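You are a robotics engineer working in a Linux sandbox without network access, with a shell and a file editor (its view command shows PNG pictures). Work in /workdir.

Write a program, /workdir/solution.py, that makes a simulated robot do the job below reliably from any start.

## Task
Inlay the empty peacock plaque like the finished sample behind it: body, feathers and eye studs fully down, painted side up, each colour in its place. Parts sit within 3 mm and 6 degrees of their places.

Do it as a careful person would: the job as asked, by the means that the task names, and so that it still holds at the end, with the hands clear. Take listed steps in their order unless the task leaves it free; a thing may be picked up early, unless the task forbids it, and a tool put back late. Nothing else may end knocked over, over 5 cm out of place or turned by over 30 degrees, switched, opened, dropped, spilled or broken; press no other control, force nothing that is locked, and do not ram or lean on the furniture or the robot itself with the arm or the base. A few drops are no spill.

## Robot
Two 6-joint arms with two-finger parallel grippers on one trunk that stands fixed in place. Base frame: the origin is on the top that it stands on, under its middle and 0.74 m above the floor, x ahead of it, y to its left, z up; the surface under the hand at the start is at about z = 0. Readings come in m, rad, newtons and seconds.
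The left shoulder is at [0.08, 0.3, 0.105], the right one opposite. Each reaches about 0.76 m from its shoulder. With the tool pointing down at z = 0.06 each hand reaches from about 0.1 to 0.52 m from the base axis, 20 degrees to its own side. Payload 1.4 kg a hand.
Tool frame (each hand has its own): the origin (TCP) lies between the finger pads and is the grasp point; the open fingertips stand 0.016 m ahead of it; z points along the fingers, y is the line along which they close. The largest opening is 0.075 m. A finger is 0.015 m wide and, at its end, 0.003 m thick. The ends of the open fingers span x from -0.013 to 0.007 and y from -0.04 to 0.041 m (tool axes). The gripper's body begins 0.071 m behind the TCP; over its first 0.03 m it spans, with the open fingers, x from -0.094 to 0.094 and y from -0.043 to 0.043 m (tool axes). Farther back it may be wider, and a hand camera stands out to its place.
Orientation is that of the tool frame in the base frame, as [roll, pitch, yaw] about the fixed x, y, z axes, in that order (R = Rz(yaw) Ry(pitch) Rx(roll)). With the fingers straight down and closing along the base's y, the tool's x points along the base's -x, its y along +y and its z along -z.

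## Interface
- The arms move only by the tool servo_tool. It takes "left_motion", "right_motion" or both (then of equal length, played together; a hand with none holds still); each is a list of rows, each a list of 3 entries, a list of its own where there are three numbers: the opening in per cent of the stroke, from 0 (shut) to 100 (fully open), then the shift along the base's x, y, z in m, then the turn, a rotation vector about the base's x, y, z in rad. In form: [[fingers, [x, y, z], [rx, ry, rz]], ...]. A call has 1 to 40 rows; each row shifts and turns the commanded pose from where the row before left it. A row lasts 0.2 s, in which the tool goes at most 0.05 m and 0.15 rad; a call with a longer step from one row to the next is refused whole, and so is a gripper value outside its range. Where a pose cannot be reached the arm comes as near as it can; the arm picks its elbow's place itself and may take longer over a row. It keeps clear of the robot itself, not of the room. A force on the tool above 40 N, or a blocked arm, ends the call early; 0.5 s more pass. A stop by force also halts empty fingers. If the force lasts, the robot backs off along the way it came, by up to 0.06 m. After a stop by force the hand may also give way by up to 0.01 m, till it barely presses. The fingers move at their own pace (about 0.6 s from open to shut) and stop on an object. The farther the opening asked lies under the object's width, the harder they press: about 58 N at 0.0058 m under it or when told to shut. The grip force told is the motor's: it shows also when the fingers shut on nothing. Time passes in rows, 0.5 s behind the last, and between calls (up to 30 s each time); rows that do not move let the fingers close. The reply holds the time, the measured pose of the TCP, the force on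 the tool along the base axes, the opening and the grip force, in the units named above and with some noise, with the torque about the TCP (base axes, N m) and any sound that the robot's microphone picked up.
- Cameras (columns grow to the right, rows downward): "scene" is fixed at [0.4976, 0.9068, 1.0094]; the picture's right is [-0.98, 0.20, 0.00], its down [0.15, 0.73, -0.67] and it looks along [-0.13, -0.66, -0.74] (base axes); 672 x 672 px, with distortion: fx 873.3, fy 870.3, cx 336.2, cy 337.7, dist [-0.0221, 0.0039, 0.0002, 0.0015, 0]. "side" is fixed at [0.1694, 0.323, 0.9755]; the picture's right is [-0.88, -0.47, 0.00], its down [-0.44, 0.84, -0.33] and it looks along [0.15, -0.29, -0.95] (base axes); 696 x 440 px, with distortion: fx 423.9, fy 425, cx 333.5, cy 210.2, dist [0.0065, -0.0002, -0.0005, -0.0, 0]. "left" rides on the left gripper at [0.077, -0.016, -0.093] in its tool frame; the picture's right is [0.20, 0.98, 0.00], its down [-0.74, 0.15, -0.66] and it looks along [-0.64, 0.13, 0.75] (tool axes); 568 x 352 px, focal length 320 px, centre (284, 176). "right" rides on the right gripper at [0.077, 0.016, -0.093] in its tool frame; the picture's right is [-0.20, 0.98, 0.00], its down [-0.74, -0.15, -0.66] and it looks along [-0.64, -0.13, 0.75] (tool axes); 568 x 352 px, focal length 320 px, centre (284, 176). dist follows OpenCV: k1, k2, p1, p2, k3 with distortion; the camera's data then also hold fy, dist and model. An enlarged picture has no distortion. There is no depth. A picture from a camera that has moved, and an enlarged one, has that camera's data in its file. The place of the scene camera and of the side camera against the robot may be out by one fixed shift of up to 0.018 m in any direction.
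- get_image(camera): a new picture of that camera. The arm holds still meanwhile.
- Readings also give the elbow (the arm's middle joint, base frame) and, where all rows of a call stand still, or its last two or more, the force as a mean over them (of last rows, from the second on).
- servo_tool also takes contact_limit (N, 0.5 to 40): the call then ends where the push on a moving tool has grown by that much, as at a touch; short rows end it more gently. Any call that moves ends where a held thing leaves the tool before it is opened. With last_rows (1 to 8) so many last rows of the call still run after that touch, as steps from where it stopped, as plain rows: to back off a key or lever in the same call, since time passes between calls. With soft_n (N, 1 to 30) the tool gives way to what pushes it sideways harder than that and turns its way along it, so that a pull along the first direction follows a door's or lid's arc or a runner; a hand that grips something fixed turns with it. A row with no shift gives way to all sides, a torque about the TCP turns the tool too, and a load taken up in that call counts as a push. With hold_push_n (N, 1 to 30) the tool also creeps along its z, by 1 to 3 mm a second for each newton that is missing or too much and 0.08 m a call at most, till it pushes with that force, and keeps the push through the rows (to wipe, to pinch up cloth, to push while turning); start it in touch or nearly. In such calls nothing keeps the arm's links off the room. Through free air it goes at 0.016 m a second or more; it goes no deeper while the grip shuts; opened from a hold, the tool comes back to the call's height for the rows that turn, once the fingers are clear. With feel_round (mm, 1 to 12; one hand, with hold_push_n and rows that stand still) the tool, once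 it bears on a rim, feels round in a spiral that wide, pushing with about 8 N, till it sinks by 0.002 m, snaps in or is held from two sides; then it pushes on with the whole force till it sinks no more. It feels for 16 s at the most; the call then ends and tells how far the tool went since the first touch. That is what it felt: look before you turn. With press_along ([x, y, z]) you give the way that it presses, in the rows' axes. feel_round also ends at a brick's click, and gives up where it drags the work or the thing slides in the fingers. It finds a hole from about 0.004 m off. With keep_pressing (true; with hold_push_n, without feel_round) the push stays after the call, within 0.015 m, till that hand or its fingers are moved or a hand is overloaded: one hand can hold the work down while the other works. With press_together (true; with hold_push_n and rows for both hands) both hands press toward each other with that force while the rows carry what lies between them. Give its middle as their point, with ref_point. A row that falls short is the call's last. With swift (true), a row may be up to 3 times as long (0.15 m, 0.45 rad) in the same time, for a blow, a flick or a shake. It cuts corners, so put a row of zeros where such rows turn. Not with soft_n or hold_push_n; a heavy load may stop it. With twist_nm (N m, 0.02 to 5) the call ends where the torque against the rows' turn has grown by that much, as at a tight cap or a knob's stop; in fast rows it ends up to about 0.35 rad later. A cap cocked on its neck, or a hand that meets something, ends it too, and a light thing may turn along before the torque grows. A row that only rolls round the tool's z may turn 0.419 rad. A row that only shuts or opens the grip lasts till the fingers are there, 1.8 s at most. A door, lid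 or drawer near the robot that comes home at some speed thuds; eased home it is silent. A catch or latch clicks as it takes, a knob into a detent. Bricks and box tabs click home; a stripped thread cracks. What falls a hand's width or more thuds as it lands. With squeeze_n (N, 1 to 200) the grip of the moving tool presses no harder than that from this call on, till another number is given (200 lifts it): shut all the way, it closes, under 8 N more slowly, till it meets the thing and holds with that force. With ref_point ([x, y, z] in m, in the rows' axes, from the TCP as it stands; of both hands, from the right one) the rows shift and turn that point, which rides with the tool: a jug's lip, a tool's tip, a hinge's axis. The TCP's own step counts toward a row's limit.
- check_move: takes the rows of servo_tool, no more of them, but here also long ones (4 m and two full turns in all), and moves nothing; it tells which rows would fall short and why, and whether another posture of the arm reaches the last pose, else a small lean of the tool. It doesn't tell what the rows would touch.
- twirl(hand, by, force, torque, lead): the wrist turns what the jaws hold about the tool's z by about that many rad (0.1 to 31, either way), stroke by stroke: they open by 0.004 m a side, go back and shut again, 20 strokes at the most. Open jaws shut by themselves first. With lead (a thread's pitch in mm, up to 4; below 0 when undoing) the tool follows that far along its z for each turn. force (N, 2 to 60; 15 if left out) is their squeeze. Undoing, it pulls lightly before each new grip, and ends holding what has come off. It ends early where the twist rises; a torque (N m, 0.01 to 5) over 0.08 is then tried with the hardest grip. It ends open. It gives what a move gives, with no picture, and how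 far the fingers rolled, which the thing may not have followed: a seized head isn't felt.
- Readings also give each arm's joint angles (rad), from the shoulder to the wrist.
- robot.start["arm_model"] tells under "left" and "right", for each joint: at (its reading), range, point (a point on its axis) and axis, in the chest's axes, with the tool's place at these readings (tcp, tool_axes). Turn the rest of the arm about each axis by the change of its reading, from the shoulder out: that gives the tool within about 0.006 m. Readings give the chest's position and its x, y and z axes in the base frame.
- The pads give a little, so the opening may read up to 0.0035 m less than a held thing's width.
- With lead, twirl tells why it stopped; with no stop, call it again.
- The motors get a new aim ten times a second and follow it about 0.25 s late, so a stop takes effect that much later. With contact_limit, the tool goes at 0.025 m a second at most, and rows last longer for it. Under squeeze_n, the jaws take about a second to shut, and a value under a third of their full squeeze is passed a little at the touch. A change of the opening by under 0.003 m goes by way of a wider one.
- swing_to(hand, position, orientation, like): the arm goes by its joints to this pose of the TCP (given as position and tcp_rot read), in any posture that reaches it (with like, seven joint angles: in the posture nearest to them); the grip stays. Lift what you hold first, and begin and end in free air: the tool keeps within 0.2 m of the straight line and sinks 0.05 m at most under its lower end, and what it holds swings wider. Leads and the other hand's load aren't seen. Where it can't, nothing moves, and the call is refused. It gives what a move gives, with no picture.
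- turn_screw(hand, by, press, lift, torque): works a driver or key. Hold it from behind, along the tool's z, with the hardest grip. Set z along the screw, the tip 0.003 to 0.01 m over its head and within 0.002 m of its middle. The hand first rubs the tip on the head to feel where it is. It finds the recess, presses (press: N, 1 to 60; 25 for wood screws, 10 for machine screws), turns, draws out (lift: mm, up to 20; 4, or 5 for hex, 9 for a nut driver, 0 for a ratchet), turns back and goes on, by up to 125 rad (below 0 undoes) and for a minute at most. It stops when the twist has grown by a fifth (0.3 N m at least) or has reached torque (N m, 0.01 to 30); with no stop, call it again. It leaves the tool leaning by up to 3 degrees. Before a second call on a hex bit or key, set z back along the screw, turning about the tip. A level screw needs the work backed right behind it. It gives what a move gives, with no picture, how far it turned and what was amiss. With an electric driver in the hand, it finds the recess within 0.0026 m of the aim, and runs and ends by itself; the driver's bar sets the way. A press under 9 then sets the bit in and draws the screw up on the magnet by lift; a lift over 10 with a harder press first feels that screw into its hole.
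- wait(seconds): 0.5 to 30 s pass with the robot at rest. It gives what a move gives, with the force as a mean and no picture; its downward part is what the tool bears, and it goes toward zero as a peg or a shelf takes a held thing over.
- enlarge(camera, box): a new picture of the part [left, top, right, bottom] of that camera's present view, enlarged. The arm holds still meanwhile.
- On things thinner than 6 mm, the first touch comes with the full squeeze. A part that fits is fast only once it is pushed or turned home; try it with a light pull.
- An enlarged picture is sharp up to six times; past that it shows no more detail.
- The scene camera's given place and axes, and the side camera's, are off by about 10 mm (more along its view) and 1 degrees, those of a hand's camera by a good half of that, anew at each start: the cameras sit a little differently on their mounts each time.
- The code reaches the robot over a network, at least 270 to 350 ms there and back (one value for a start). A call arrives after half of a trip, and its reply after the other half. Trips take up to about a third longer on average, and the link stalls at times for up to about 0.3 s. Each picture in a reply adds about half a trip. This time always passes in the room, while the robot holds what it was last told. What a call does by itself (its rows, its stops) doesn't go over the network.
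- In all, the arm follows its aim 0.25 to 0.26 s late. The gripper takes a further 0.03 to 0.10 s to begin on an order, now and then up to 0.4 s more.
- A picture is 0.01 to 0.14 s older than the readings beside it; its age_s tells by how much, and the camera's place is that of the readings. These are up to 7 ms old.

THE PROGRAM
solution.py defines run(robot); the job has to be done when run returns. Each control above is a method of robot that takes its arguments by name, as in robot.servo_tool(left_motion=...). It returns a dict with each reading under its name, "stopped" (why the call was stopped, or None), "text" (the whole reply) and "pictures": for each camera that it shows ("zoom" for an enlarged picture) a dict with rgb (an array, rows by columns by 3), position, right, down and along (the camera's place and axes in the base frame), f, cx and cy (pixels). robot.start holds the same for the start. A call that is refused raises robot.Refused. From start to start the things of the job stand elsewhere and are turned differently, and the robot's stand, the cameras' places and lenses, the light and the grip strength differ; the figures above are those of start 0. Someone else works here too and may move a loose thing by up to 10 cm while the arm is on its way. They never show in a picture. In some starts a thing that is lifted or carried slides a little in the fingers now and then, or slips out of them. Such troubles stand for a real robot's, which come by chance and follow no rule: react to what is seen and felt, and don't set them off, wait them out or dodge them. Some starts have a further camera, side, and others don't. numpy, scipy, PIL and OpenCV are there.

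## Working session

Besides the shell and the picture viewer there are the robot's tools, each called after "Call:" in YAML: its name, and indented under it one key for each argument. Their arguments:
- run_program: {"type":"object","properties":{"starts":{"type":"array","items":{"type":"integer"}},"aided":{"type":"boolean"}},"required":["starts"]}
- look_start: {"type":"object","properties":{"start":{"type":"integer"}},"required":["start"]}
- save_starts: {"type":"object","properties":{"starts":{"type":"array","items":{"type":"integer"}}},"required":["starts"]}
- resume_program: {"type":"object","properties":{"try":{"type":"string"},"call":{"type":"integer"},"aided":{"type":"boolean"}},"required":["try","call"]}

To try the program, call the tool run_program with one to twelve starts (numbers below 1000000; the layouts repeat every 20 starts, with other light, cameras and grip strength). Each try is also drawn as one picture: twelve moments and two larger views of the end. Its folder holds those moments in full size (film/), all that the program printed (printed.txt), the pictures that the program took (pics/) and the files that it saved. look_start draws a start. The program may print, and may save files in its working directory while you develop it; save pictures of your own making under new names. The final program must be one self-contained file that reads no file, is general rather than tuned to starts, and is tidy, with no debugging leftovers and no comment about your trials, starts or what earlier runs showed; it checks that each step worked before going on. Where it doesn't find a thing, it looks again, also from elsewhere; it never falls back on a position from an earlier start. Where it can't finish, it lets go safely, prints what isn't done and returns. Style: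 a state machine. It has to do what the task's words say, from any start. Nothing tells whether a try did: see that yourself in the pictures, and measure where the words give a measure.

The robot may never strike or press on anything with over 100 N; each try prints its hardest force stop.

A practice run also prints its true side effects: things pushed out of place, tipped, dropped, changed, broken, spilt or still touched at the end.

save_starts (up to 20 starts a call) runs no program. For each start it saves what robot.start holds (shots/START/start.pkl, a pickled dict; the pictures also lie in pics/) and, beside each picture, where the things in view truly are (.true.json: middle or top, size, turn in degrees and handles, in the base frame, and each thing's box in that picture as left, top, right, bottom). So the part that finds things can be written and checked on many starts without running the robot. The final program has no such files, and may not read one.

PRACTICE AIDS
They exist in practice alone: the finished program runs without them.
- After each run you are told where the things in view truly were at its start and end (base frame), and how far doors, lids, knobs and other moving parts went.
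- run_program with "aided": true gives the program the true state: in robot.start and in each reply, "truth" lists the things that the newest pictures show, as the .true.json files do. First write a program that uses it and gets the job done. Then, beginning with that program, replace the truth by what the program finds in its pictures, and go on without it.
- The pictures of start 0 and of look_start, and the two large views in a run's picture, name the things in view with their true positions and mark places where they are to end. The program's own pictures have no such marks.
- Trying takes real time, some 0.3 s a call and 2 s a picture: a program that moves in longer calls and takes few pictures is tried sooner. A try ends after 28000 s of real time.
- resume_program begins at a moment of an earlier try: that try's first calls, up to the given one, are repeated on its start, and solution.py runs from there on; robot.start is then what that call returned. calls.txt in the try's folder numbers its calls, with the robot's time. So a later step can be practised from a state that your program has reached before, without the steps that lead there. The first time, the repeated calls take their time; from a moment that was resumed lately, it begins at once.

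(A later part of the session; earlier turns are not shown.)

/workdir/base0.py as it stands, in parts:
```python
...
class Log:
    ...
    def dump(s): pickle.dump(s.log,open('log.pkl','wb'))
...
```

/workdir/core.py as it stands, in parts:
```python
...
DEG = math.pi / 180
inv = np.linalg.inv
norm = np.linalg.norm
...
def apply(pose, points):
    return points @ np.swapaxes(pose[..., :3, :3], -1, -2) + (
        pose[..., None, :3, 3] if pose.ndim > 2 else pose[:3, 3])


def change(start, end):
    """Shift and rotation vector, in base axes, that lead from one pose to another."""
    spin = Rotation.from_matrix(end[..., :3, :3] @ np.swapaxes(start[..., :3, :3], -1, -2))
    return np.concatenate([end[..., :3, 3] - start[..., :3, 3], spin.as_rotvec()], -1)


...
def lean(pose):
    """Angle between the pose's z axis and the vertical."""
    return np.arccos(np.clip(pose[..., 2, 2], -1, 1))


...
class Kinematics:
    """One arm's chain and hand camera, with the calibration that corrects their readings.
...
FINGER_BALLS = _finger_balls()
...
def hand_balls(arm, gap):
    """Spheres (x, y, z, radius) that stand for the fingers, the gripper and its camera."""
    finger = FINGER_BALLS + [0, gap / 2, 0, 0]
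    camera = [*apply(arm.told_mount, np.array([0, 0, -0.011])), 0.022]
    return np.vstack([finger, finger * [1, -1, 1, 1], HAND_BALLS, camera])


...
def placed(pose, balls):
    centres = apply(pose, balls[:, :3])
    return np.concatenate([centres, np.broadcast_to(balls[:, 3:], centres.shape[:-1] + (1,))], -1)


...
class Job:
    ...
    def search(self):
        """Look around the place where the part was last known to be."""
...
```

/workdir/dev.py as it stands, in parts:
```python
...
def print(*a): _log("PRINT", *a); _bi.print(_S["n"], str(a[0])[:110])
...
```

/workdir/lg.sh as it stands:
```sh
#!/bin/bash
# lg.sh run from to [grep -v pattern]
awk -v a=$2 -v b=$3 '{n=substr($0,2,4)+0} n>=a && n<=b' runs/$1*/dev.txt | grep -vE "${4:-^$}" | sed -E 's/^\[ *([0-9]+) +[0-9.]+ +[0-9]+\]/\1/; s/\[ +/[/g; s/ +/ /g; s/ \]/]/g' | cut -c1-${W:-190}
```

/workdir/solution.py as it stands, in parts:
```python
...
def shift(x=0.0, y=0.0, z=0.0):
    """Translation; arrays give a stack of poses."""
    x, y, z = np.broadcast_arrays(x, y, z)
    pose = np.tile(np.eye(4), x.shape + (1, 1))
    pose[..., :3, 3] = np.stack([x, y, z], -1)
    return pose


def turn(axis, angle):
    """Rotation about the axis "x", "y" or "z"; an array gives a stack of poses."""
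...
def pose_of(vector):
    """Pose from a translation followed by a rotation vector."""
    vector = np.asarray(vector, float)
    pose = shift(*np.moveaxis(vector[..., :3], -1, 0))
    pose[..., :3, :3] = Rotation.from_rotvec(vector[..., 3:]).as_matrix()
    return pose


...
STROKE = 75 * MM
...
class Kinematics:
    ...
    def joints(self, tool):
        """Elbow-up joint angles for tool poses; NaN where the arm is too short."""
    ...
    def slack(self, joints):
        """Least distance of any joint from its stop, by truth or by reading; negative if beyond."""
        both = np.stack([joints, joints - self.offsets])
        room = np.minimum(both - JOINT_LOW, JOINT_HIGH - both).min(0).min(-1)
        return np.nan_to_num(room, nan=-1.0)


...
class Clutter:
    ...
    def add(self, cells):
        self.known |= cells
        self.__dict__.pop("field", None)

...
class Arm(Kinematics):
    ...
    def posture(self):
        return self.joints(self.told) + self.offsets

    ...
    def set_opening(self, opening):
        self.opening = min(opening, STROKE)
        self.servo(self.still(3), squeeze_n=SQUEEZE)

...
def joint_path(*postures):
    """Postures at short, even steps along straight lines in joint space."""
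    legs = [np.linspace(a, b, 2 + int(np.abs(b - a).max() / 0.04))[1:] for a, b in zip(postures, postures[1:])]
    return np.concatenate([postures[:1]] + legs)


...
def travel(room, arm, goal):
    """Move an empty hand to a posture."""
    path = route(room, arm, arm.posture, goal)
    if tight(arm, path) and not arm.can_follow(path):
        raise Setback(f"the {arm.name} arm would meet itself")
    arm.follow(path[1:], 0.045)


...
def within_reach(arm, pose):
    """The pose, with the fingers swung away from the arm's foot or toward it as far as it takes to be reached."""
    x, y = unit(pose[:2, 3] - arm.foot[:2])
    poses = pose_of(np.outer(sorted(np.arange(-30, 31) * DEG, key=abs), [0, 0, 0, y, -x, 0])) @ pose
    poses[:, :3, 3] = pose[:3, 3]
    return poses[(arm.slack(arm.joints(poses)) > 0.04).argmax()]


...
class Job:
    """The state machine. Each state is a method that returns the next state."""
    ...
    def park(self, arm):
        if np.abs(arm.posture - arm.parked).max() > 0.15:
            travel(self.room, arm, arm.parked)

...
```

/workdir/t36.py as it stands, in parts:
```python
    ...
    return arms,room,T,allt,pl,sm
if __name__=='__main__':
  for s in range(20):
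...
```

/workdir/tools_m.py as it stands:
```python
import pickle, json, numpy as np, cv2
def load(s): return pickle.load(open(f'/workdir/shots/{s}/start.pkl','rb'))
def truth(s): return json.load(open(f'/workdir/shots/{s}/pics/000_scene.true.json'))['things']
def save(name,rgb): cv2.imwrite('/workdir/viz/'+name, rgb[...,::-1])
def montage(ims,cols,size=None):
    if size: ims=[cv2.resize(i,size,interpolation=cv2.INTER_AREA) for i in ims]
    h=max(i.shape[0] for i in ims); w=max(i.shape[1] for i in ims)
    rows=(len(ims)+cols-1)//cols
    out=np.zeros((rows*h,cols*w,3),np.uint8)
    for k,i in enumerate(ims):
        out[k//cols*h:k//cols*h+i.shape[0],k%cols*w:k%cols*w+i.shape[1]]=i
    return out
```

View /workdir/viz/c5_f.png

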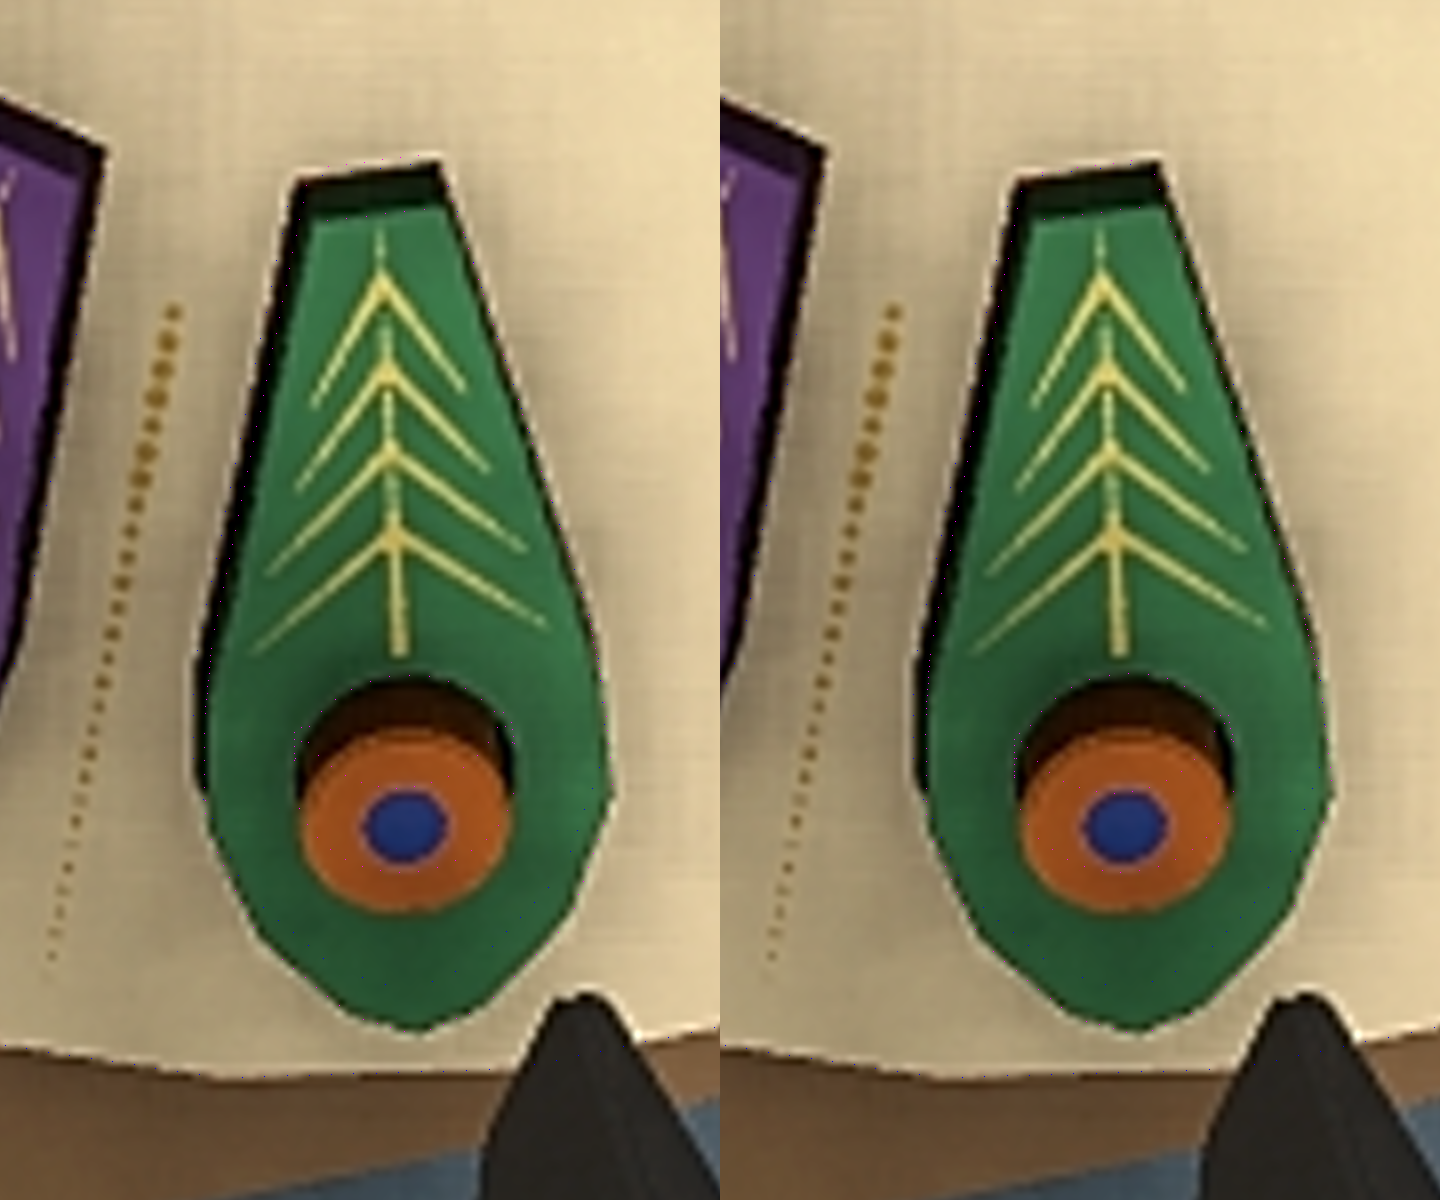

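```bash
cd /workdir && W=330 ./lg.sh 014_start122 236 238 "det "; W=330 ./lg.sh 014_start134 232 244 "det "; grep "STATE APPROACH" runs/014_start134/dev.txt | sed -E 's/^\[ *([0-9]+) +[0-9.]+ +[0-9]+\]/\1/; s/\[ +/[/g; s/ +/ /g; s/STATE APPROACH //' | cut -c1-150 | head -14
```

```text
236 servo l 11 g64 [-138.2 315.7 215.2] [32.3 -36.4 -5.7] -> [252.6 421.8 318.2] F [0.8 -1.3 0.9] gap 48.2 
237 check every row is in reach
238 servo r 14 g75 [-101.4 263.4 -230.3] [-4.3 24.5 93.3] -> [138.1 -162.6 79.3] F [0.1 -1.1 0.] gap 55.9 {'right hand out of reach, approached as far as the arm can': "row 13 (row 13: the arm would meet the robot's body; short by 0.008 m and 0.035 rad)"}
238 PRINT approach: the right arm was stopped: right hand out of reach, approached as far as the arm can
238 STATE RECOVER 
232 servo r 6 g75 [-6.3 -12.6 -0.9] [8.7 1. 35.2] -> [129.6 -189.8 80.] F [-0.5 0.1 -1.2] gap 56.0 
233 look r x1.0 q [80. -20. 43. -17. -8. 40.]
233 fit approach green [133.8 -198.1 -0.4 0.4 1.1 -76.4] moved [-0.4 -0.1 -0.5 -0.2 0.5 -0.] s0.83 n177
234 check right hand would fall short: row 1 (row 1: the arm would meet the robot's body; short by 0.018 m and 0.017 rad; no clear posture reaches the last pose from here
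234 STATE CHOOSE missing {} known 14
234 STATE APPROACH feather 4 green at [133.8 -198.1 -0.4 0.4 1.1 -76.4] stage right tilt 20 cost 5.9 goal [381.2 -329.2 0. 0. 0. 60.]
235 check every row is in reach
236 servo r 3 g75 [-2.5 10.1 -2.3] [-7.8 -3.4 -0.7] -> [127. -180.3 75.8] F [1.3 -2.4 -0.3] gap 56.0 
237 look r x1.0 q [85. -10. 40. -16. -11. 35.]
237 fit approach green [134. -198.8 0.5 0.3 0.3 -76.2] moved [-0. 0. -0. 0. 0.1 0.] s0.96 n185
238 check right hand would fall short: row 1 (row 1: the arm would meet the robot's body; short by 0.014 m and 0.0 rad; no clear posture reaches the last pose from here; 
238 STATE CHOOSE missing {} known 14
238 STATE APPROACH feather 4 green at [134. -198.8 0.5 0.3 0.3 -76.2] stage left tilt 28 cost 6.3 goal [160.8 -1.2 0. 0. 0. -30.]
239 check every row is in reach
240 servo r 22 g75 [116.7 -248.8 233.9] [38.2 -43.5 -148.9] -> [245.2 -427.6 309.2] F [0.6 1. -1.3] gap 56.0 
241 servo l 21 g75 [-127. -604.4 -230.5] [6.7 11.6 -127.9] -> [125.3 -177.3 82.4] F [0. 0.5 0.7] gap 56.3 
242 look l x1.0 q [-81. 29. -10. -49. -6. -9.]
242 fit approach green [134.7 -200.6 4.3 -0.1 -0.6 -76.6] moved [-0.1 0. 0.1 0.1 -0.1 -0.] s0.96 n184
242 STATE GRIP 
243 servo l 9 g75 [0.5 -29.1 -23.7] [-0.6 -0.5 -0.5] -> [125.9 -189.7 70.8] F [0.2 2.4 -1.] gap 56.3 {'left hand out of reach, approached as far as the arm can': "row 2 (row 2: the arm would meet the robot's body; short by 0.018 m and 0.0 rad)"}
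243 PRINT grip: the left arm was stopped: left hand out of reach, approached as far as the arm can
243 STATE RECOVER 
244 servo l 6 g75 [0. 0. 0.] [0. 0. 0.] -> [125.9 -189.7 70.9] F [-0.7 2.6 -1.4] gap 56.3 
54 the body blue at [413.7 -233.2 0.2 -0.4 -0.1 -75.8] seat right tilt 0 cost 0.1 goal [284.6 -15.6 20. 0. 0. 0.7]
77 feather 6 purple at [348.4 -320.4 1. -0.4 -0.2 -87.5] seat right tilt 0 cost 0.1 goal [333.6 -126.5 20. 0. 0. -79.3]
101 feather 5 teal at [462.8 278.9 2.9 0.2 -0.4 77.7] seat left tilt 22 cost 2.2 goal [389.4 -98.4 20. 0. 0. -47.3]
124 feather 1 green at [133. -200.7 0.2 -0.6 -0. -77. ] stage right tilt 10 cost 4.2 goal [124.2 -61.2 0. -0. -0. -150. ]
129 feather 1 green at [133.7 -198.6 -0.6 0.4 0.4 -76.2] stage right tilt 0 cost 4.3 goal [124.2 -61.2 0. -0. -0. -150. ]
133 feather 1 green at [134.4 -197.7 0.1 0.1 0.2 -76.5] stage right tilt 20 cost 4.4 goal [124.2 -61.2 0. -0. -0. -150. ]
137 feather 1 green at [574.4 168.7 -0.4 -0.1 0.1 36.5] stage left tilt 28 cost 4.6 goal [124.2 -61.2 0. -0. -0. -150. ]
157 feather 1 green at [124.2 -61.2 0. -0. -0. -150. ] seat left tilt 0 cost 0.1 goal [330.9 96.5 20. 0. 0. 80.7]
180 feather 2 purple at [323.6 269.4 1.5 0.1 -0.1 111.6] seat left tilt 0 cost 0.1 goal [387.3 69.8 20. 0. 0. 48.7]
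202 feather 3 teal at [230.4 281.9 0.9 0.4 0.4 -114.6] seat left tilt 8 cost 1.5 goal [421. 17.3 20. 0. 0. 16.7]
226 feather 4 green at [133.8 -199.2 0.5 0.7 0.2 -76.2] stage right tilt 20 cost 5.5 goal [381.2 -290.8 0. 0. 0. -60. ]
230 feather 4 green at [134. -199.4 0.1 0.9 0.2 -75.8] stage right tilt 10 cost 5.6 goal [381.2 -329.2 0. 0. 0. 60. ]
234 feather 4 green at [133.8 -198.1 -0.4 0.4 1.1 -76.4] stage right tilt 20 cost 5.9 goal [381.2 -329.2 0. 0. 0. 60. ]
238 feather 4 green at [134. -198.8 0.5 0.3 0.3 -76.2] stage left tilt 28 cost 6.3 goal [160.8 -1.2 0. 0. 0. -30. ]
```

```bash
cd /workdir && grep -n "chk" -B22 -A6 exp3.py | tail -50; python3 - <<'EOF'
import pickle
d=pickle.load(open('runs/005_start12/chk.pkl','rb')); print(len(d))
import collections
for x in d[:400:60]: print(x[-1][:400] if isinstance(x[-1],str) else x)
EOF
```

```text
260
every row is in reach
right hand would fall short: row 5 (row 5: the arm would meet the robot's body; short by 0.029 m and 0.0 rad; no clear posture reaches the last pose from here; it does with the tool turned by [-0.419, -0.314, -0.087] rad about the base axes)
right hand would fall short: row 5 (row 5: the arm would meet the robot's body; short by 0.043 m and 0.0 rad; no clear posture reaches the last pose from here)
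every row is in reach
right hand would fall short: row 5 (row 5: the arm would meet the robot's body; short by 0.023 m and 0.0 rad; no clear posture reaches the last pose from here; it does with the tool turned by [-0.436, 0.262, -0.157] rad about the base axes)
```

```bash
cd /workdir && cat build.py && cat > exp4.py <<'EOF'

import pickle, time
def run(robot):
    job = Job(robot); L, R = job.arms; room = job.room
    room.clutter.add(np.ones_like(room.clutter.known))
    for a in job.arms: job.park(a)
    rng = np.random.default_rng(0); out = []; t0 = time.time()
    down = turn("y", math.pi)
    for name, ready, centre, radii, count in (("own", (0.27, -0.28, 0.13), R.foot[:2], (0.07, 0.17), 350), ("mast", (0.22, -0.08, 0.13), (0.0, 0.0), (0.05, 0.15), 150), ("other", (0.22, 0.1, 0.15), L.foot[:2], (0.05, 0.14), 250)):
        d = np.array(ready[:2]) - R.foot[:2]
        pose = within_reach(R, shift(*ready) @ turn("z", math.atan2(d[1], d[0])) @ down)
        R.opening = STROKE; travel(room, R, R.joints(pose))
        for opening in (0.056, 0.0):
            R.set_opening(opening); n = 0
            while n < count:
                a = rng.uniform(-1.9, 1.9) if name == "own" else rng.uniform(-2.0, 0.6); r = rng.uniform(*radii)
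                p = np.r_[centre + r * np.array([math.cos(a), math.sin(a)]), rng.uniform(0.015, 0.09)]
                ax = rng.uniform(0, 6.28)
                T = shift(*p) @ pose_of(np.r_[0, 0, 0, math.cos(ax), math.sin(ax), 0] * rng.uniform(0, 0.9)) @ turn("z", rng.uniform(0, 6.28)) @ down
                q = R.joints(T)
                if R.slack(q) < 0.03: continue
                mid = np.r_[q[0], R.posture[1:3], q[3:]] if name == "own" else (R.posture + q) / 2 * np.r_[1, 1, 1, 0, 0, 0] + q * np.r_[0, 0, 0, 1, 1, 1]
                path = joint_path(R.posture, mid, q)
                for reach in (0.02, 0.03, 0.04, 0.06, 0.1):
                    rows = R.rows(path, reach, 6 * reach)
                    if len(rows) <= 40: break
                try: text = robot.check_move(right_motion=rows)["text"]
                except robot.Refused as e: text = "REFUSED " + str(e)
                out.append(dict(name=name, gap=R.gap, told=R.told, rows=rows, text=text, partner=L.posture)); n += 1
            pickle.dump(out, open("chk.pkl", "wb")); print(name, opening, len(out), round(time.time() - t0))
EOF
python3 build.py exp4.py; tail -3 solution.py
```

```text
"""build.py [final | dev.py [runs/X/st/NNNN_STATE.bin [hook.py]]]"""
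import glob,sys,base64
parts=sorted(glob.glob('/workdir/src/[a-y]_*.py'))
text=''.join(open(p).read() for p in parts)
open('/workdir/core.py','w').write(text)
if len(sys.argv)>1:
    text+='' if sys.argv[1]=='final' else open(sys.argv[1]).read()
    if len(sys.argv)>2 and sys.argv[2]!='-': text=text.replace('_RESUME = None','_RESUME = %r'%base64.b64encode(open(sys.argv[2],'rb').read()))
    if len(sys.argv)>3: text+=open(sys.argv[3]).read()
    open('/workdir/solution.py','w').write(text)
                except robot.Refused as e: text = "REFUSED " + str(e)
                out.append(dict(name=name, gap=R.gap, told=R.told, rows=rows, text=text, partner=L.posture)); n += 1
            pickle.dump(out, open("chk.pkl", "wb")); print(name, opening, len(out), round(time.time() - t0))
```

Call:
run_program:
  starts: [2]

```text
start 2: the program ran to its end; ended at 529 s after 1511 calls; force stops 0; side effects: none; picture: runs/017_start2/film.png
truly, at the start (base frame, m): peacock body middle [0.549, -0.223, 0.01], turned -89.0 degrees; tail feather middle [0.542, 0.315, 0.01], turned 24.0 degrees; eye stud middle [0.464, -0.253, 0.016], turned -72.0 degrees; tail feather middle [0.378, -0.227, 0.01], turned 82.0 degrees; eye stud middle [0.265, -0.311, 0.016], turned -62.0 degrees; tail feather middle [0.145, 0.284, 0.01], turned 1.0 degrees; eye stud middle [0.361, -0.286, 0.016], turned -107.0 degrees; tail feather middle [0.137, -0.139, 0.01], turned -31.0 degrees; eye stud middle [0.471, -0.373, 0.016], turned -91.0 degrees; tail feather middle [0.441, 0.301, 0.01], turned -174.0 degrees; eye stud middle [0.208, -0.335, 0.016], turned -59.0 degrees; tail feather middle [0.284, 0.274, 0.01], turned -9.0 degrees; eye stud middle [0.429, -0.303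, 0.016], turned 132.0 degrees; lotus petal middle [0.293, 0.449, 0.053], turned -90.0 degrees; lotus petal middle [0.413, 0.483, 0.053], turned -90.0 degrees; petal rack middle [0.347, 0.525, 0.014], turned -90.0 degrees
truly, at the end (base frame, m): peacock body middle [0.549, -0.223, 0.01], turned -89.0 degrees; tail feather middle [0.542, 0.315, 0.01], turned 24.0 degrees; eye stud middle [0.464, -0.253, 0.016], turned -72.0 degrees; tail feather middle [0.378, -0.227, 0.01], turned 82.0 degrees; eye stud middle [0.265, -0.311, 0.016], turned -62.0 degrees; tail feather middle [0.145, 0.284, 0.01], turned 1.0 degrees; eye stud middle [0.361, -0.286, 0.016], turned -107.0 degrees; tail feather middle [0.137, -0.139, 0.01], turned -31.0 degrees; eye stud middle [0.471, -0.373, 0.016], turned -91.0 degrees; tail feather middle [0.441, 0.301, 0.01], turned -174.0 degrees; eye stud middle [0.208, -0.335, 0.016], turned -59.0 degrees; tail feather middle [0.284, 0.274, 0.01], turned -9.0 degrees; eye stud middle [0.429, -0.303, 0.016], turned 132.0 degrees; empty peacock plaque middle [0.364, 0.03, 0.02], turned -90.0 degrees; plaque jig middle [0.364, 0.03, 0.009], turned -90.0 degrees; lotus petal middle [0.293, 0.449, 0.053], turned -90.0 degrees
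own 0.056 350 155
own 0.0 700 300
mast 0.056 850 357
mast 0.0 1000 416
other 0.056 1250 530
other 0.0 1500 640
```

```bash
cd /workdir && python3 build.py dev.py
cat > sc0.py <<'EOF'
from off import *
import re,collections
D=pickle.load(open('runs/017_start2/chk.pkl','rb'))
K=Kinematics(-1)
def parse():
    free=[];hit=[];cnt=collections.Counter()
    for d in D:
        T=d['told'].copy(); P=[T]
        for _,m,r in d['rows']:
            N=T.copy(); N[:3,3]+=m; N[:3,:3]=Rotation.from_rotvec(r).as_matrix()@T[:3,:3]; T=N; P.append(T)
        P=np.array(P); m=re.search(r'\(row (\d+): ([^;]*); short by ([\d.]+) m and ([\d.]+) rad',d['text'])
        cnt[d['name'],m[2] if m else d['text'][:30]]+=1
        if not m:
            if 'every row' in d['text']: free.append((d['name'],d['gap'],K.joints(P[-1])))
            continue
        k=int(m[1])
        if 'body' not in m[2] and 'itself' not in m[2] and 'other' not in m[2]: continue
        st=change(P[k-1],P[k]); f=1-max(float(m[3])/max(norm(st[:3]),1e-6),0) if norm(st[:3])>0.004 else 1-float(m[4])/max(norm(st[3:]),1e-6)
        hit.append((d['name'],d['gap'],K.joints(P[k-1]),K.joints(P[k]),f,norm(st[:3]),float(m[3])))
    return free,hit,cnt
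if __name__=='__main__':
    free,hit,cnt=parse(); print(*cnt.items(),sep='\n')
    print(np.percentile([h[4] for h in hit],[5,25,50,75,95]),np.percentile([h[5] for h in hit],[5,50,95])*1e3)
    print(D[-1]['partner']/DEG)
    for d in D[:1500:130]: print(d['text'][:250])
EOF
python3 sc0.py
```

```text
(('own', "the arm would meet the robot's body"), 394)
(('own', 'every row is in reach'), 306)
(('mast', 'every row is in reach'), 128)
(('mast', "the arm would meet the robot's body"), 172)
(('other', "the arm would meet the robot's body"), 53)
(('other', 'the arm would meet the other arm'), 343)
(('other', 'every row is in reach'), 104)
[-0.02  0.09  0.35  0.6   0.79] [14.5  19.53 19.96]
[ 34.49 -25.22  -3.94 -13.3   -0.16  -0.27]
right hand would fall short: row 17, 18, 19, 20, 21 (row 17: the arm would meet the robot's body; short by 0.009 m and 0.017 rad; no clear posture reaches the last pose from here; it does with the tool turned by [-0.436, 0.192, 0.209] rad about the b
right hand would fall short: row 15, 16, 17, 18 (row 15: the arm would meet the robot's body; short by 0.012 m and 0.0 rad; no clear posture reaches the last pose from here)
every row is in reach
right hand would fall short: row 20, 21 (row 20: the arm would meet the robot's body; short by 0.009 m and 0.017 rad; no clear posture reaches the last pose from here; it does with the tool turned by [-0.209, 0.471, -0.052] rad about the base axes)
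every row is in reach
right hand would fall short: row 29, 30 (row 29: the arm would meet the robot's body; short by 0.016 m and 0.017 rad; no clear posture reaches the last pose from here)
every row is in reach
right hand would fall short: row 11, 12, 13, 14, 15, 16 (row 11: the arm would meet the robot's body; short by 0.013 m and 0.035 rad; another posture of the arm reaches the last pose)
every row is in reach
right hand would fall short: row 12, 16 (row 12: the arm would meet the other arm; short by 0.012 m and 0.017 rad; no clear posture reaches the last pose from here; it does with the tool turned by [-0.105, 0.227, 0.087] rad about the base axes)
right hand would fall short: row 14, 15, 16, 17, 18, 19, 20, 21, 22 (row 14: the arm would meet the other arm; short by 0.011 m and 0.122 rad; no clear posture reaches the last pose from here)
right hand would fall short: row 13, 14, 15, 16, 17 (row 13: the arm would meet the other arm; short by 0.01 m and 0.017 rad; no clear posture reaches the last pose from here)
```

```bash
cd /workdir && cat > sc1.py <<'EOF'
from sc0 import *
from scipy.optimize import least_squares
free,hit,_=parse()
Lk=Kinematics(1); partner=Lk.links(D[-1]['partner'])
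def seg(p,a,b):
    a=a[...,None,:];b=b[...,None,:]
    t=np.clip(((p-a)*(b-a)).sum(-1)/((b-a)**2).sum(-1),0,1); return norm(p-a-t[...,None]*(b-a),axis=-1)
def data(name):
    H=[h for h in hit if h[0]==name and h[4]>-0.2]; F=[f for f in free if f[0]==name]
    q=np.array([h[2]+np.clip(h[4],0,1)*(h[3]-h[2]) for h in H]+[f[2] for f in F]); g=np.array([h[1] for h in H]+[f[1] for f in F])
    links=K.links(q); balls=np.array([placed(links[-1][i],hand_balls(K,g[i])) for i in range(len(q))])
    return q,g,links,balls,np.arange(len(q))<len(H)
nf=len(FINGER_BALLS)
grp=np.r_[np.tile(np.where(FINGER_BALLS[:,2]>-0.02,0,1),2),[2]*9,[3]*2,[4]*3,[5]]
names=['tip','fbase','plate','motor','stalk','cam']
if __name__=='__main__':
  for name in ('mast','other','own'):
    q,g,links,balls,isb=data(name); P=balls[...,:3]
    if name=='mast': ob={'mast':seg(P,np.array([0.0,0,0]),np.array([0.0,0,1]))}
    if name=='other': ob={'col':seg(P,np.array([.06,.3,0]),np.array([.06,.3,.105])),'upper':seg(P,partner[0][:3,3],partner[1][:3,3]),'mast':seg(P,np.array([0.0,0,0]),np.array([0.0,0,1]))}
    if name=='own': ob={'col':seg(P,np.array([.06,-.3,0]),np.array([.06,-.3,.105])),'upper':seg(P,links[0][:,:3,3],links[1][:,:3,3])}
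    print(name,isb.sum(),(~isb).sum())
    for o,d in ob.items():
        d=d-balls[...,3]
        for k,n in enumerate(names):
            m=d[:,grp==k].min(1)*1e3; print('  ',o,n,'boundary',np.percentile(m[isb],[0,3,10,25,50]).round(),'free',np.percentile(m[~isb],[0,3,10]).round())
EOF
python3 sc1.py
```

```text
mast 172 128
   mast tip boundary [21. 28. 33. 45. 67.] free [38. 46. 59.]
   mast fbase boundary [-9. -0.  8. 19. 32.] free [ 8. 30. 41.]
   mast plate boundary [-10.  -3.   4.  13.  28.] free [ 4. 19. 31.]
   mast motor boundary [-14. -10.   1.  16.  38.] free [18. 26. 44.]
   mast stalk boundary [-6. 15. 28. 46. 74.] free [-1. 32. 47.]
   mast cam boundary [-17. -10.   5.  60. 116.] free [-6.  7. 20.]
other 396 104
   col tip boundary [50. 58. 64. 72. 96.] free [51. 59. 65.]
   col fbase boundary [46. 58. 62. 67. 80.] free [57. 63. 69.]
   col plate boundary [50. 58. 65. 77. 93.] free [59. 64. 76.]
   col motor boundary [ 72.  86.  95. 108. 124.] free [ 91.  94. 106.]
   col stalk boundary [ 78. 101. 120. 139. 157.] free [ 66.  89. 112.]
   col cam boundary [ 51.  63.  89. 126. 177.] free [33. 49. 71.]
   upper tip boundary [39. 46. 51. 67. 93.] free [60. 63. 75.]
   upper fbase boundary [34. 38. 40. 46. 59.] free [47. 52. 59.]
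   upper plate boundary [32. 35. 40. 48. 61.] free [41. 52. 62.]
   upper motor boundary [47. 55. 61. 72. 85.] free [65. 75. 93.]
   upper stalk boundary [ 40.  69.  79. 105. 127.] free [65. 81. 96.]
   upper cam boundary [ 21.  28.  32.  89. 169.] free [39. 40. 53.]
   mast tip boundary [155. 179. 202. 231. 269.] free [141. 163. 189.]
   mast fbase boundary [102. 146. 169. 188. 223.] free [ 74. 120. 147.]
   mast plate boundary [ 81. 146. 163. 183. 212.] free [ 73. 113. 132.]
   mast motor boundary [ 83. 145. 158. 175. 193.] free [ 57.  88. 130.]
   mast stalk boundary [113. 134. 156. 182. 212.] free [ 89. 123. 141.]
   mast cam boundary [ 77. 113. 134. 171. 220.] free [ 65.  93. 126.]
own 394 306
   col tip boundary [ 58.  71.  78.  93. 113.] free [49. 74. 85.]
   col fbase boundary [ 54.  62.  65.  71. 103.] free [61. 69. 78.]
   col plate boundary [ 54.  61.  67.  80. 112.] free [57. 68. 79.]
   col motor boundary [ 64.  85.  97. 112. 144.] free [ 78.  88. 108.]
   col stalk boundary [ 51.  81.  99. 109. 122.] free [ 52.  83. 104.]
   col cam boundary [ 44.  54.  60.  68. 113.] free [43. 59. 74.]
   upper tip boundary [ 50.  55.  65.  84. 103.] free [48. 61. 75.]
   upper fbase boundary [42. 46. 47. 53. 85.] free [46. 50. 60.]
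   upper plate boundary [40. 44. 49. 63. 92.] free [42. 50. 61.]
   upper motor boundary [ 47.  68.  81.  94. 125.] free [60. 70. 92.]
   upper stalk boundary [ 38.  57.  72.  82. 100.] free [41. 60. 79.]
   upper cam boundary [22. 27. 32. 39. 91.] free [26. 38. 47.]
```

```bash
cd /workdir && cat > sc2.py <<'EOF'
from sc1 import *
S={n:data(n) for n in ('mast','other','own')}
def cyl(P,c,r,z0,z1):
    a=norm(P[...,:2]-c,axis=-1)-r; b=np.maximum(z0-P[...,2],P[...,2]-z1)
    return np.hypot(np.maximum(a,0),np.maximum(b,0))+np.minimum(np.maximum(a,b),0)
x0=dict(tip=0,fbase=0,plate=0,motor=0,stalk=0,cam=0,cx=0,cy=0,cz=0, mx=-30,mr=25,mdr=55,mdz=30, colr=62,colz=105,upr=45,upr2=45,up0=0,oth=-5,shr=45)
keys=list(x0); X0=np.array([x0[k] for k in keys],float)
def dist(name,x):
    p=dict(zip(keys,x*1e-3)); q,g,links,balls,isb=S[name]; P=balls[...,:3].copy()
    P[:,-1]+=links[-1][:,:3,:3]@[p['cx'],p['cy'],p['cz']]
    rad=balls[...,3]+np.array([p[n] for n in names])[grp]
    ds=[cyl(P,[p['mx'],0],p['mr'],0,1),cyl(P,[p['mx'],0],p['mdr'],0,p['mdz'])]
    for side,lk,e in ((-1,links,0),(1,partner,p['oth'])):
        sh,el=lk[0][...,:3,3],lk[1][...,:3,3]
        ds+=[cyl(P,[.06,.3*side],p['colr']+e,0,p['colz']),seg(P,sh,el)-p['upr']-e,norm(P-sh[...,None,:],axis=-1)-p['shr']-e]
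    d=np.array(ds)-rad
    return d
def res(x):
    r=[]
    for n in S:
        d=dist(n,x).min((0,2))*1e3; r.append(np.where(S[n][4],d,np.minimum(d,0)))
    return np.r_[np.concatenate(r),(x-X0)*0.1,x[0]*3]
f=least_squares(res,X0,loss='soft_l1',f_scale=3,diff_step=None,x_scale=5,max_nfev=40)
print(dict(zip(keys,f.x.round(1).tolist())))
for n in S:
    D3=dist(n,f.x)*1e3; d=D3.min((0,2)); b=S[n][4]
    print(n,'boundary',np.percentile(d[b],[0,3,10,50,90,97,100]).round(1),'free',np.percentile(d[~b],[0,1,3,10]).round(1))
    ob=D3.min(2).argmin(0); gp=grp[D3.min(0).argmin(1)]
    for key,c in collections.Counter(zip(ob[b].tolist(),gp[b].tolist())).most_common(9):
        m=b&(ob==key[0])&(gp==key[1]); print('    ',['mast','disc','col','up','sh','ocol','oup','osh'][key[0]],names[key[1]],c,np.percentile(d[m],[10,50,90]).round(1))
EOF
time python3 sc2.py
```

```text
{'tip': -30.3, 'fbase': -32.0, 'plate': -34.2, 'motor': -31.2, 'stalk': -38.5, 'cam': -38.2, 'cx': -2.7, 'cy': 1.6, 'cz': -9.1, 'mx': -29.4, 'mr': 50.8, 'mdr': 93.6, 'mdz': 124.2, 'colr': 100.9, 'colz': 148.0, 'upr': 76.7, 'upr2': 45.0, 'up0': 0.0, 'oth': -3.4, 'shr': 80.5}
mast boundary [-13.2  -8.   -5.7   1.3  13.4  18.1  23.5] free [-10.2  -4.9  -0.8   3.9]
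     disc fbase 51 [-3.5  2.7 10. ]
     disc tip 34 [-3.3 -0.7 17.6]
     mast cam 27 [-6.6  4.1 17.6]
     disc plate 15 [-7.8 -1.2  3.9]
     mast motor 12 [-5.9 -0.4  8.2]
     mast fbase 11 [-1.5  7.4 13.4]
     mast plate 10 [ 2.1 11.  12.4]
     disc cam 4 [ 2.4  9.5 13.4]
     disc motor 4 [-2.7  0.7  8.6]
other boundary [-18.2  -7.5  -4.7  -0.1  15.2  27.   45.5] free [-15.4 -12.4  -9.7  -4.1]
     ocol fbase 79 [-5.5  3.  18.9]
     oup fbase 77 [-3.6 -0.9  5. ]
     ocol tip 68 [-5.2 -0.7 12.9]
     oup cam 59 [-4.  -1.7  1.4]
     oup plate 50 [-5.3  0.6 14.6]
     ocol plate 31 [-3.8  8.6 27. ]
     oup tip 18 [-2.1  1.6  3.9]
     osh tip 8 [1.9 2.8 3.4]
     ocol cam 3 [-6.   3.1 10. ]
own boundary [-23.7 -10.4  -7.4  -0.6  14.7  30.9  42.8] free [-21.4  -5.3  -3.8   1.6]
     up cam 118 [-6.7  0.8  5.6]
     col fbase 83 [-6.2 -1.4 23.7]
     mast plate 37 [-9.9 -3.5  3.3]
     sh fbase 24 [-2.8 -1.2  0.9]
     col plate 24 [-7.4 -1.2 14.1]
     col tip 21 [-4.5  5.6 40.3]
     mast fbase 20 [-4.6 -1.3  1.7]
     mast motor 18 [-16.3  -0.9  19.5]
     sh plate 16 [-2.6 -0.3  2.7]
real	2m49.684s
user	1m54.794s
sys	0m11.541s
```

```bash
cd /workdir && cat > sc3.py <<'EOF'
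from sc1 import *
S={n:data(n) for n in ('other','own','mast')}
x0=dict(tip=0,motor=0,stalk=0,cam=-8,colr=64,colz=90,upr=48,mr=20,mdr=62,mdz=40)
keys=list(x0); X0=np.array([x0[k] for k in keys],float)
pre={}
for n,(q,g,links,balls,isb) in S.items():
    P=balls[...,:3]; pre[n]=(P,balls[...,3],np.minimum(seg(P,links[0][:,:3,3],links[1][:,:3,3]),seg(P,partner[0][:3,3],partner[1][:3,3])),np.hypot(P[...,0]-.06,abs(P[...,1])-.3),np.hypot(P[...,0]+.03,P[...,1]))
def dist(n,x):
    p=dict(zip(keys,x*1e-3)); P,r,up,col,mast=pre[n]
    rad=r+np.array([p.get(k,0) for k in names])[grp]
    return np.array([mast-p['mr'],np.hypot(mast,np.maximum(P[...,2]-p['mdz'],0))-p['mdr'],np.hypot(col,np.maximum(P[...,2]-p['colz'],0))-p['colr'],up-p['upr']])-rad
def res(x):
    r=[]
    for n in S:
        d=dist(n,x).min((0,2))*1e3; r.append(np.where(S[n][4],d,np.minimum(d,0)))
    return np.r_[np.concatenate(r),(x-X0)*0.2]
f=least_squares(res,X0,loss='soft_l1',f_scale=2,x_scale=5,max_nfev=25)
print(dict(zip(keys,f.x.round(1).tolist())))
for n in S:
    D3=dist(n,f.x)*1e3; d=D3.min((0,2)); b=S[n][4]
    print(n,'boundary',np.percentile(d[b],[0,3,10,50,75,90,97,100]).round(1),'free',np.percentile(d[~b],[0,1,3,10]).round(1))
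    ob=D3.min(2).argmin(0); gp=grp[D3.min(0).argmin(1)]
    for key,c in collections.Counter(zip(ob[b].tolist(),gp[b].tolist())).most_common(7):
        m=b&(ob==key[0])&(gp==key[1]); print('    ',['mast','disc','col','up'][key[0]],names[key[1]],c,np.percentile(d[m],[10,50,90]).round(1))
    if n!='mast':
        q,g,links,balls,isb=S[n]; T=links[-1]
        for i in np.flatnonzero(b&(d>18))[:14]:
            c=np.array([.06,.3 if n=='other' else -.3,.05]); print('        ',round(d[i]),'tcp',(T[i,:3,3]*1e3).round(),'lean',round(180-lean(T[i])/DEG),'foot in tool',(apply(inv(T[i]),c)*1e3).round(),'q',(q[i]/DEG).round())
EOF
time python3 sc3.py
```

```text
{'tip': -1.5, 'motor': 3.5, 'stalk': -4.5, 'cam': -8.7, 'colr': 69.7, 'colz': 91.5, 'upr': 40.7, 'mr': 16.9, 'mdr': 69.8, 'mdz': 58.3}
other boundary [-20.4 -10.   -6.1  -0.8   4.1  15.5  30.1  48.5] free [-25.  -17.3 -12.2  -6.8]
     col tip 88 [-6.3 -0.5 11.9]
     col fbase 71 [-7.2 -1.7 19.1]
     up plate 61 [-6.1 -0.2 21.2]
     up fbase 60 [-3.2 -0.7  4.6]
     up cam 56 [-5.1 -1.8  3.6]
     col plate 42 [-7.3 -2.3 21.4]
     up tip 7 [0.5 3.  6.4]
         32 tcp [166. 158. 118.] lean 27 foot in tool [-180.   47.   38.] q [ 88.  46. -43. -14. -24.  34.]
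         24 tcp [250. 194. 121.] lean 48 foot in tool [-192.  -89.  -88.] q [ 86.  51. -38. -23. -48.  93.]
         25 tcp [108. 184. 114.] lean 8 foot in tool [ -25. -112.   81.] q [ 88.  43. -41.  -9.   3. 101.]
         30 tcp [224. 174. 132.] lean 40 foot in tool [-217.  -40.  -31.] q [ 87.  48. -41. -16. -39.  72.]
         22 tcp [245. 209. 147.] lean 53 foot in tool [-215.  -33.  -68.] q [ 87.  47. -34. -35. -50.  88.]
         22 tcp [182. 169. 118.] lean 27 foot in tool [-186.  -34.   25.] q [ 88.  46. -41. -15. -25.  63.]
         23 tcp [ 74. 172.  49.] lean 49 foot in tool [-100.   54.   61.] q [ 72.  43. -13. -46.  46. -22.]
         30 tcp [185. 178. 135.] lean 29 foot in tool [-140. -131.   31.] q [ 89.  41. -34. -16. -28. 100.]
         38 tcp [197. 142. 140.] lean 43 foot in tool [-187.  129.  -19.] q [ 88.  50. -50.  -7. -43.  17.]
         20 tcp [ 96. 195.  76.] lean 32 foot in tool [-84.  15.  75.] q [ 78.  45. -33. -31.  26.   8.]
         43 tcp [186. 182. 138.] lean 29 foot in tool [-146. -123.   35.] q [ 89.  40. -33. -17. -28.  99.]
         24 tcp [129. 181.  53.] lean 1 foot in tool [ -37. -133.    4.] q [ 87.  48. -37. -12.  -0. 108.]
         21 tcp [ 63. 203.  76.] lean 45 foot in tool [-35.  83.  45.] q [ 73.  55. -38. -21.  45. -67.]
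         38 tcp [ 76. 186.  77.] lean 38 foot in tool [-42.  93.  60.] q [ 73.  50. -33. -23.  38. -56.]
own boundary [-24.1 -10.4  -7.    0.7   6.1  17.7  30.9  45.3] free [-19.   -9.6  -3.1   2. ]
     col fbase 113 [-4.   1.3 25.2]
     up cam 91 [-5.6  1.1  9.1]
     col plate 47 [-6.5  0.3 16.2]
     col cam 45 [-5.3  3.1 16.2]
     mast plate 41 [-9.3 -1.8  3.3]
     mast motor 20 [-15.3  -1.5  18.8]
     mast fbase 15 [-2.7  1.   4.7]
         20 tcp [ 67. -82. 140.] lean 35 foot in tool [ 169. -153.   60.] q [104.  -4.  18.  -6. -35. -73.]
         32 tcp [  60. -449.   40.] lean 24 foot in tool [  9. 148.   8.] q [-98. -16.  48. -21.  22.  97.]
         43 tcp [  26. -441.   40.] lean 38 foot in tool [ -1. 120.  81.] q [-93.  14.  32.  -8.   5.  81.]
         27 tcp [  77. -187.   57.] lean 35 foot in tool [ 94. -38.  52.] q [ 93.   4.  38. -12. -18. -45.]
         31 tcp [ 106. -186.   84.] lean 39 foot in tool [106.  28.  65.] q [ 90.   5.  33.  -6. -23. -30.]
         34 tcp [  97. -135.   29.] lean 16 foot in tool [ 59. 146. -65.] q [ 88. -32.  60. -44.   1.  56.]
         33 tcp [  61. -171.   55.] lean 46 foot in tool [99. 78. 26.] q [64.  3. 40. -9. 34. 80.]
         24 tcp [ 118. -168.   36.] lean 6 foot in tool [ 84. 117. -21.] q [ 74. -23.  53. -33.   5.  46.]
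         30 tcp [  87. -442.   54.] lean 21 foot in tool [  21. -143.   13.] q [-111.   -9.   47.  -23.   15.  -47.]
         26 tcp [ 110. -427.   52.] lean 28 foot in tool [-73. 100.  57.] q [-46.  -4.  42. -10.  -3.  99.]
         29 tcp [  38. -439.   19.] lean 1 foot in tool [  81. -116.  -30.] q [-110.  -18.   54.  -36.   -1.  -43.]
         29 tcp [  89. -146.   37.] lean 10 foot in tool [ 54. 145. -32.] q [ 87. -27.  55. -35.   6.  61.]
         19 tcp [ 118. -421.   46.] lean 2 foot in tool [  62. -119.   -6.] q [-81. -23.  52. -28.   2. -46.]
         27 tcp [  25. -436.   43.] lean 27 foot in tool [  46. -133.   -4.] q [-140.   -5.   49.  -26.   21.  -33.]
mast boundary [-12.4  -8.7  -6.2   0.6   6.1  12.   14.4  18.6] free [-22.4 -14.9  -7.7   2.1]
     disc fbase 51 [-4.9  0.4  7.8]
     disc tip 39 [-4.5  0.8 13.7]
     disc plate 21 [-10.   -4.6   3.3]
     mast cam 18 [-5.3  2.  10.8]
     disc cam 10 [-2.5  0.2  8.6]
     mast plate 10 [ 2.4 11.2 12.4]
     mast fbase 9 [-0.4  9.2 13.5]
real	0m10.135s
user	0m9.097s
sys	0m1.156s
```

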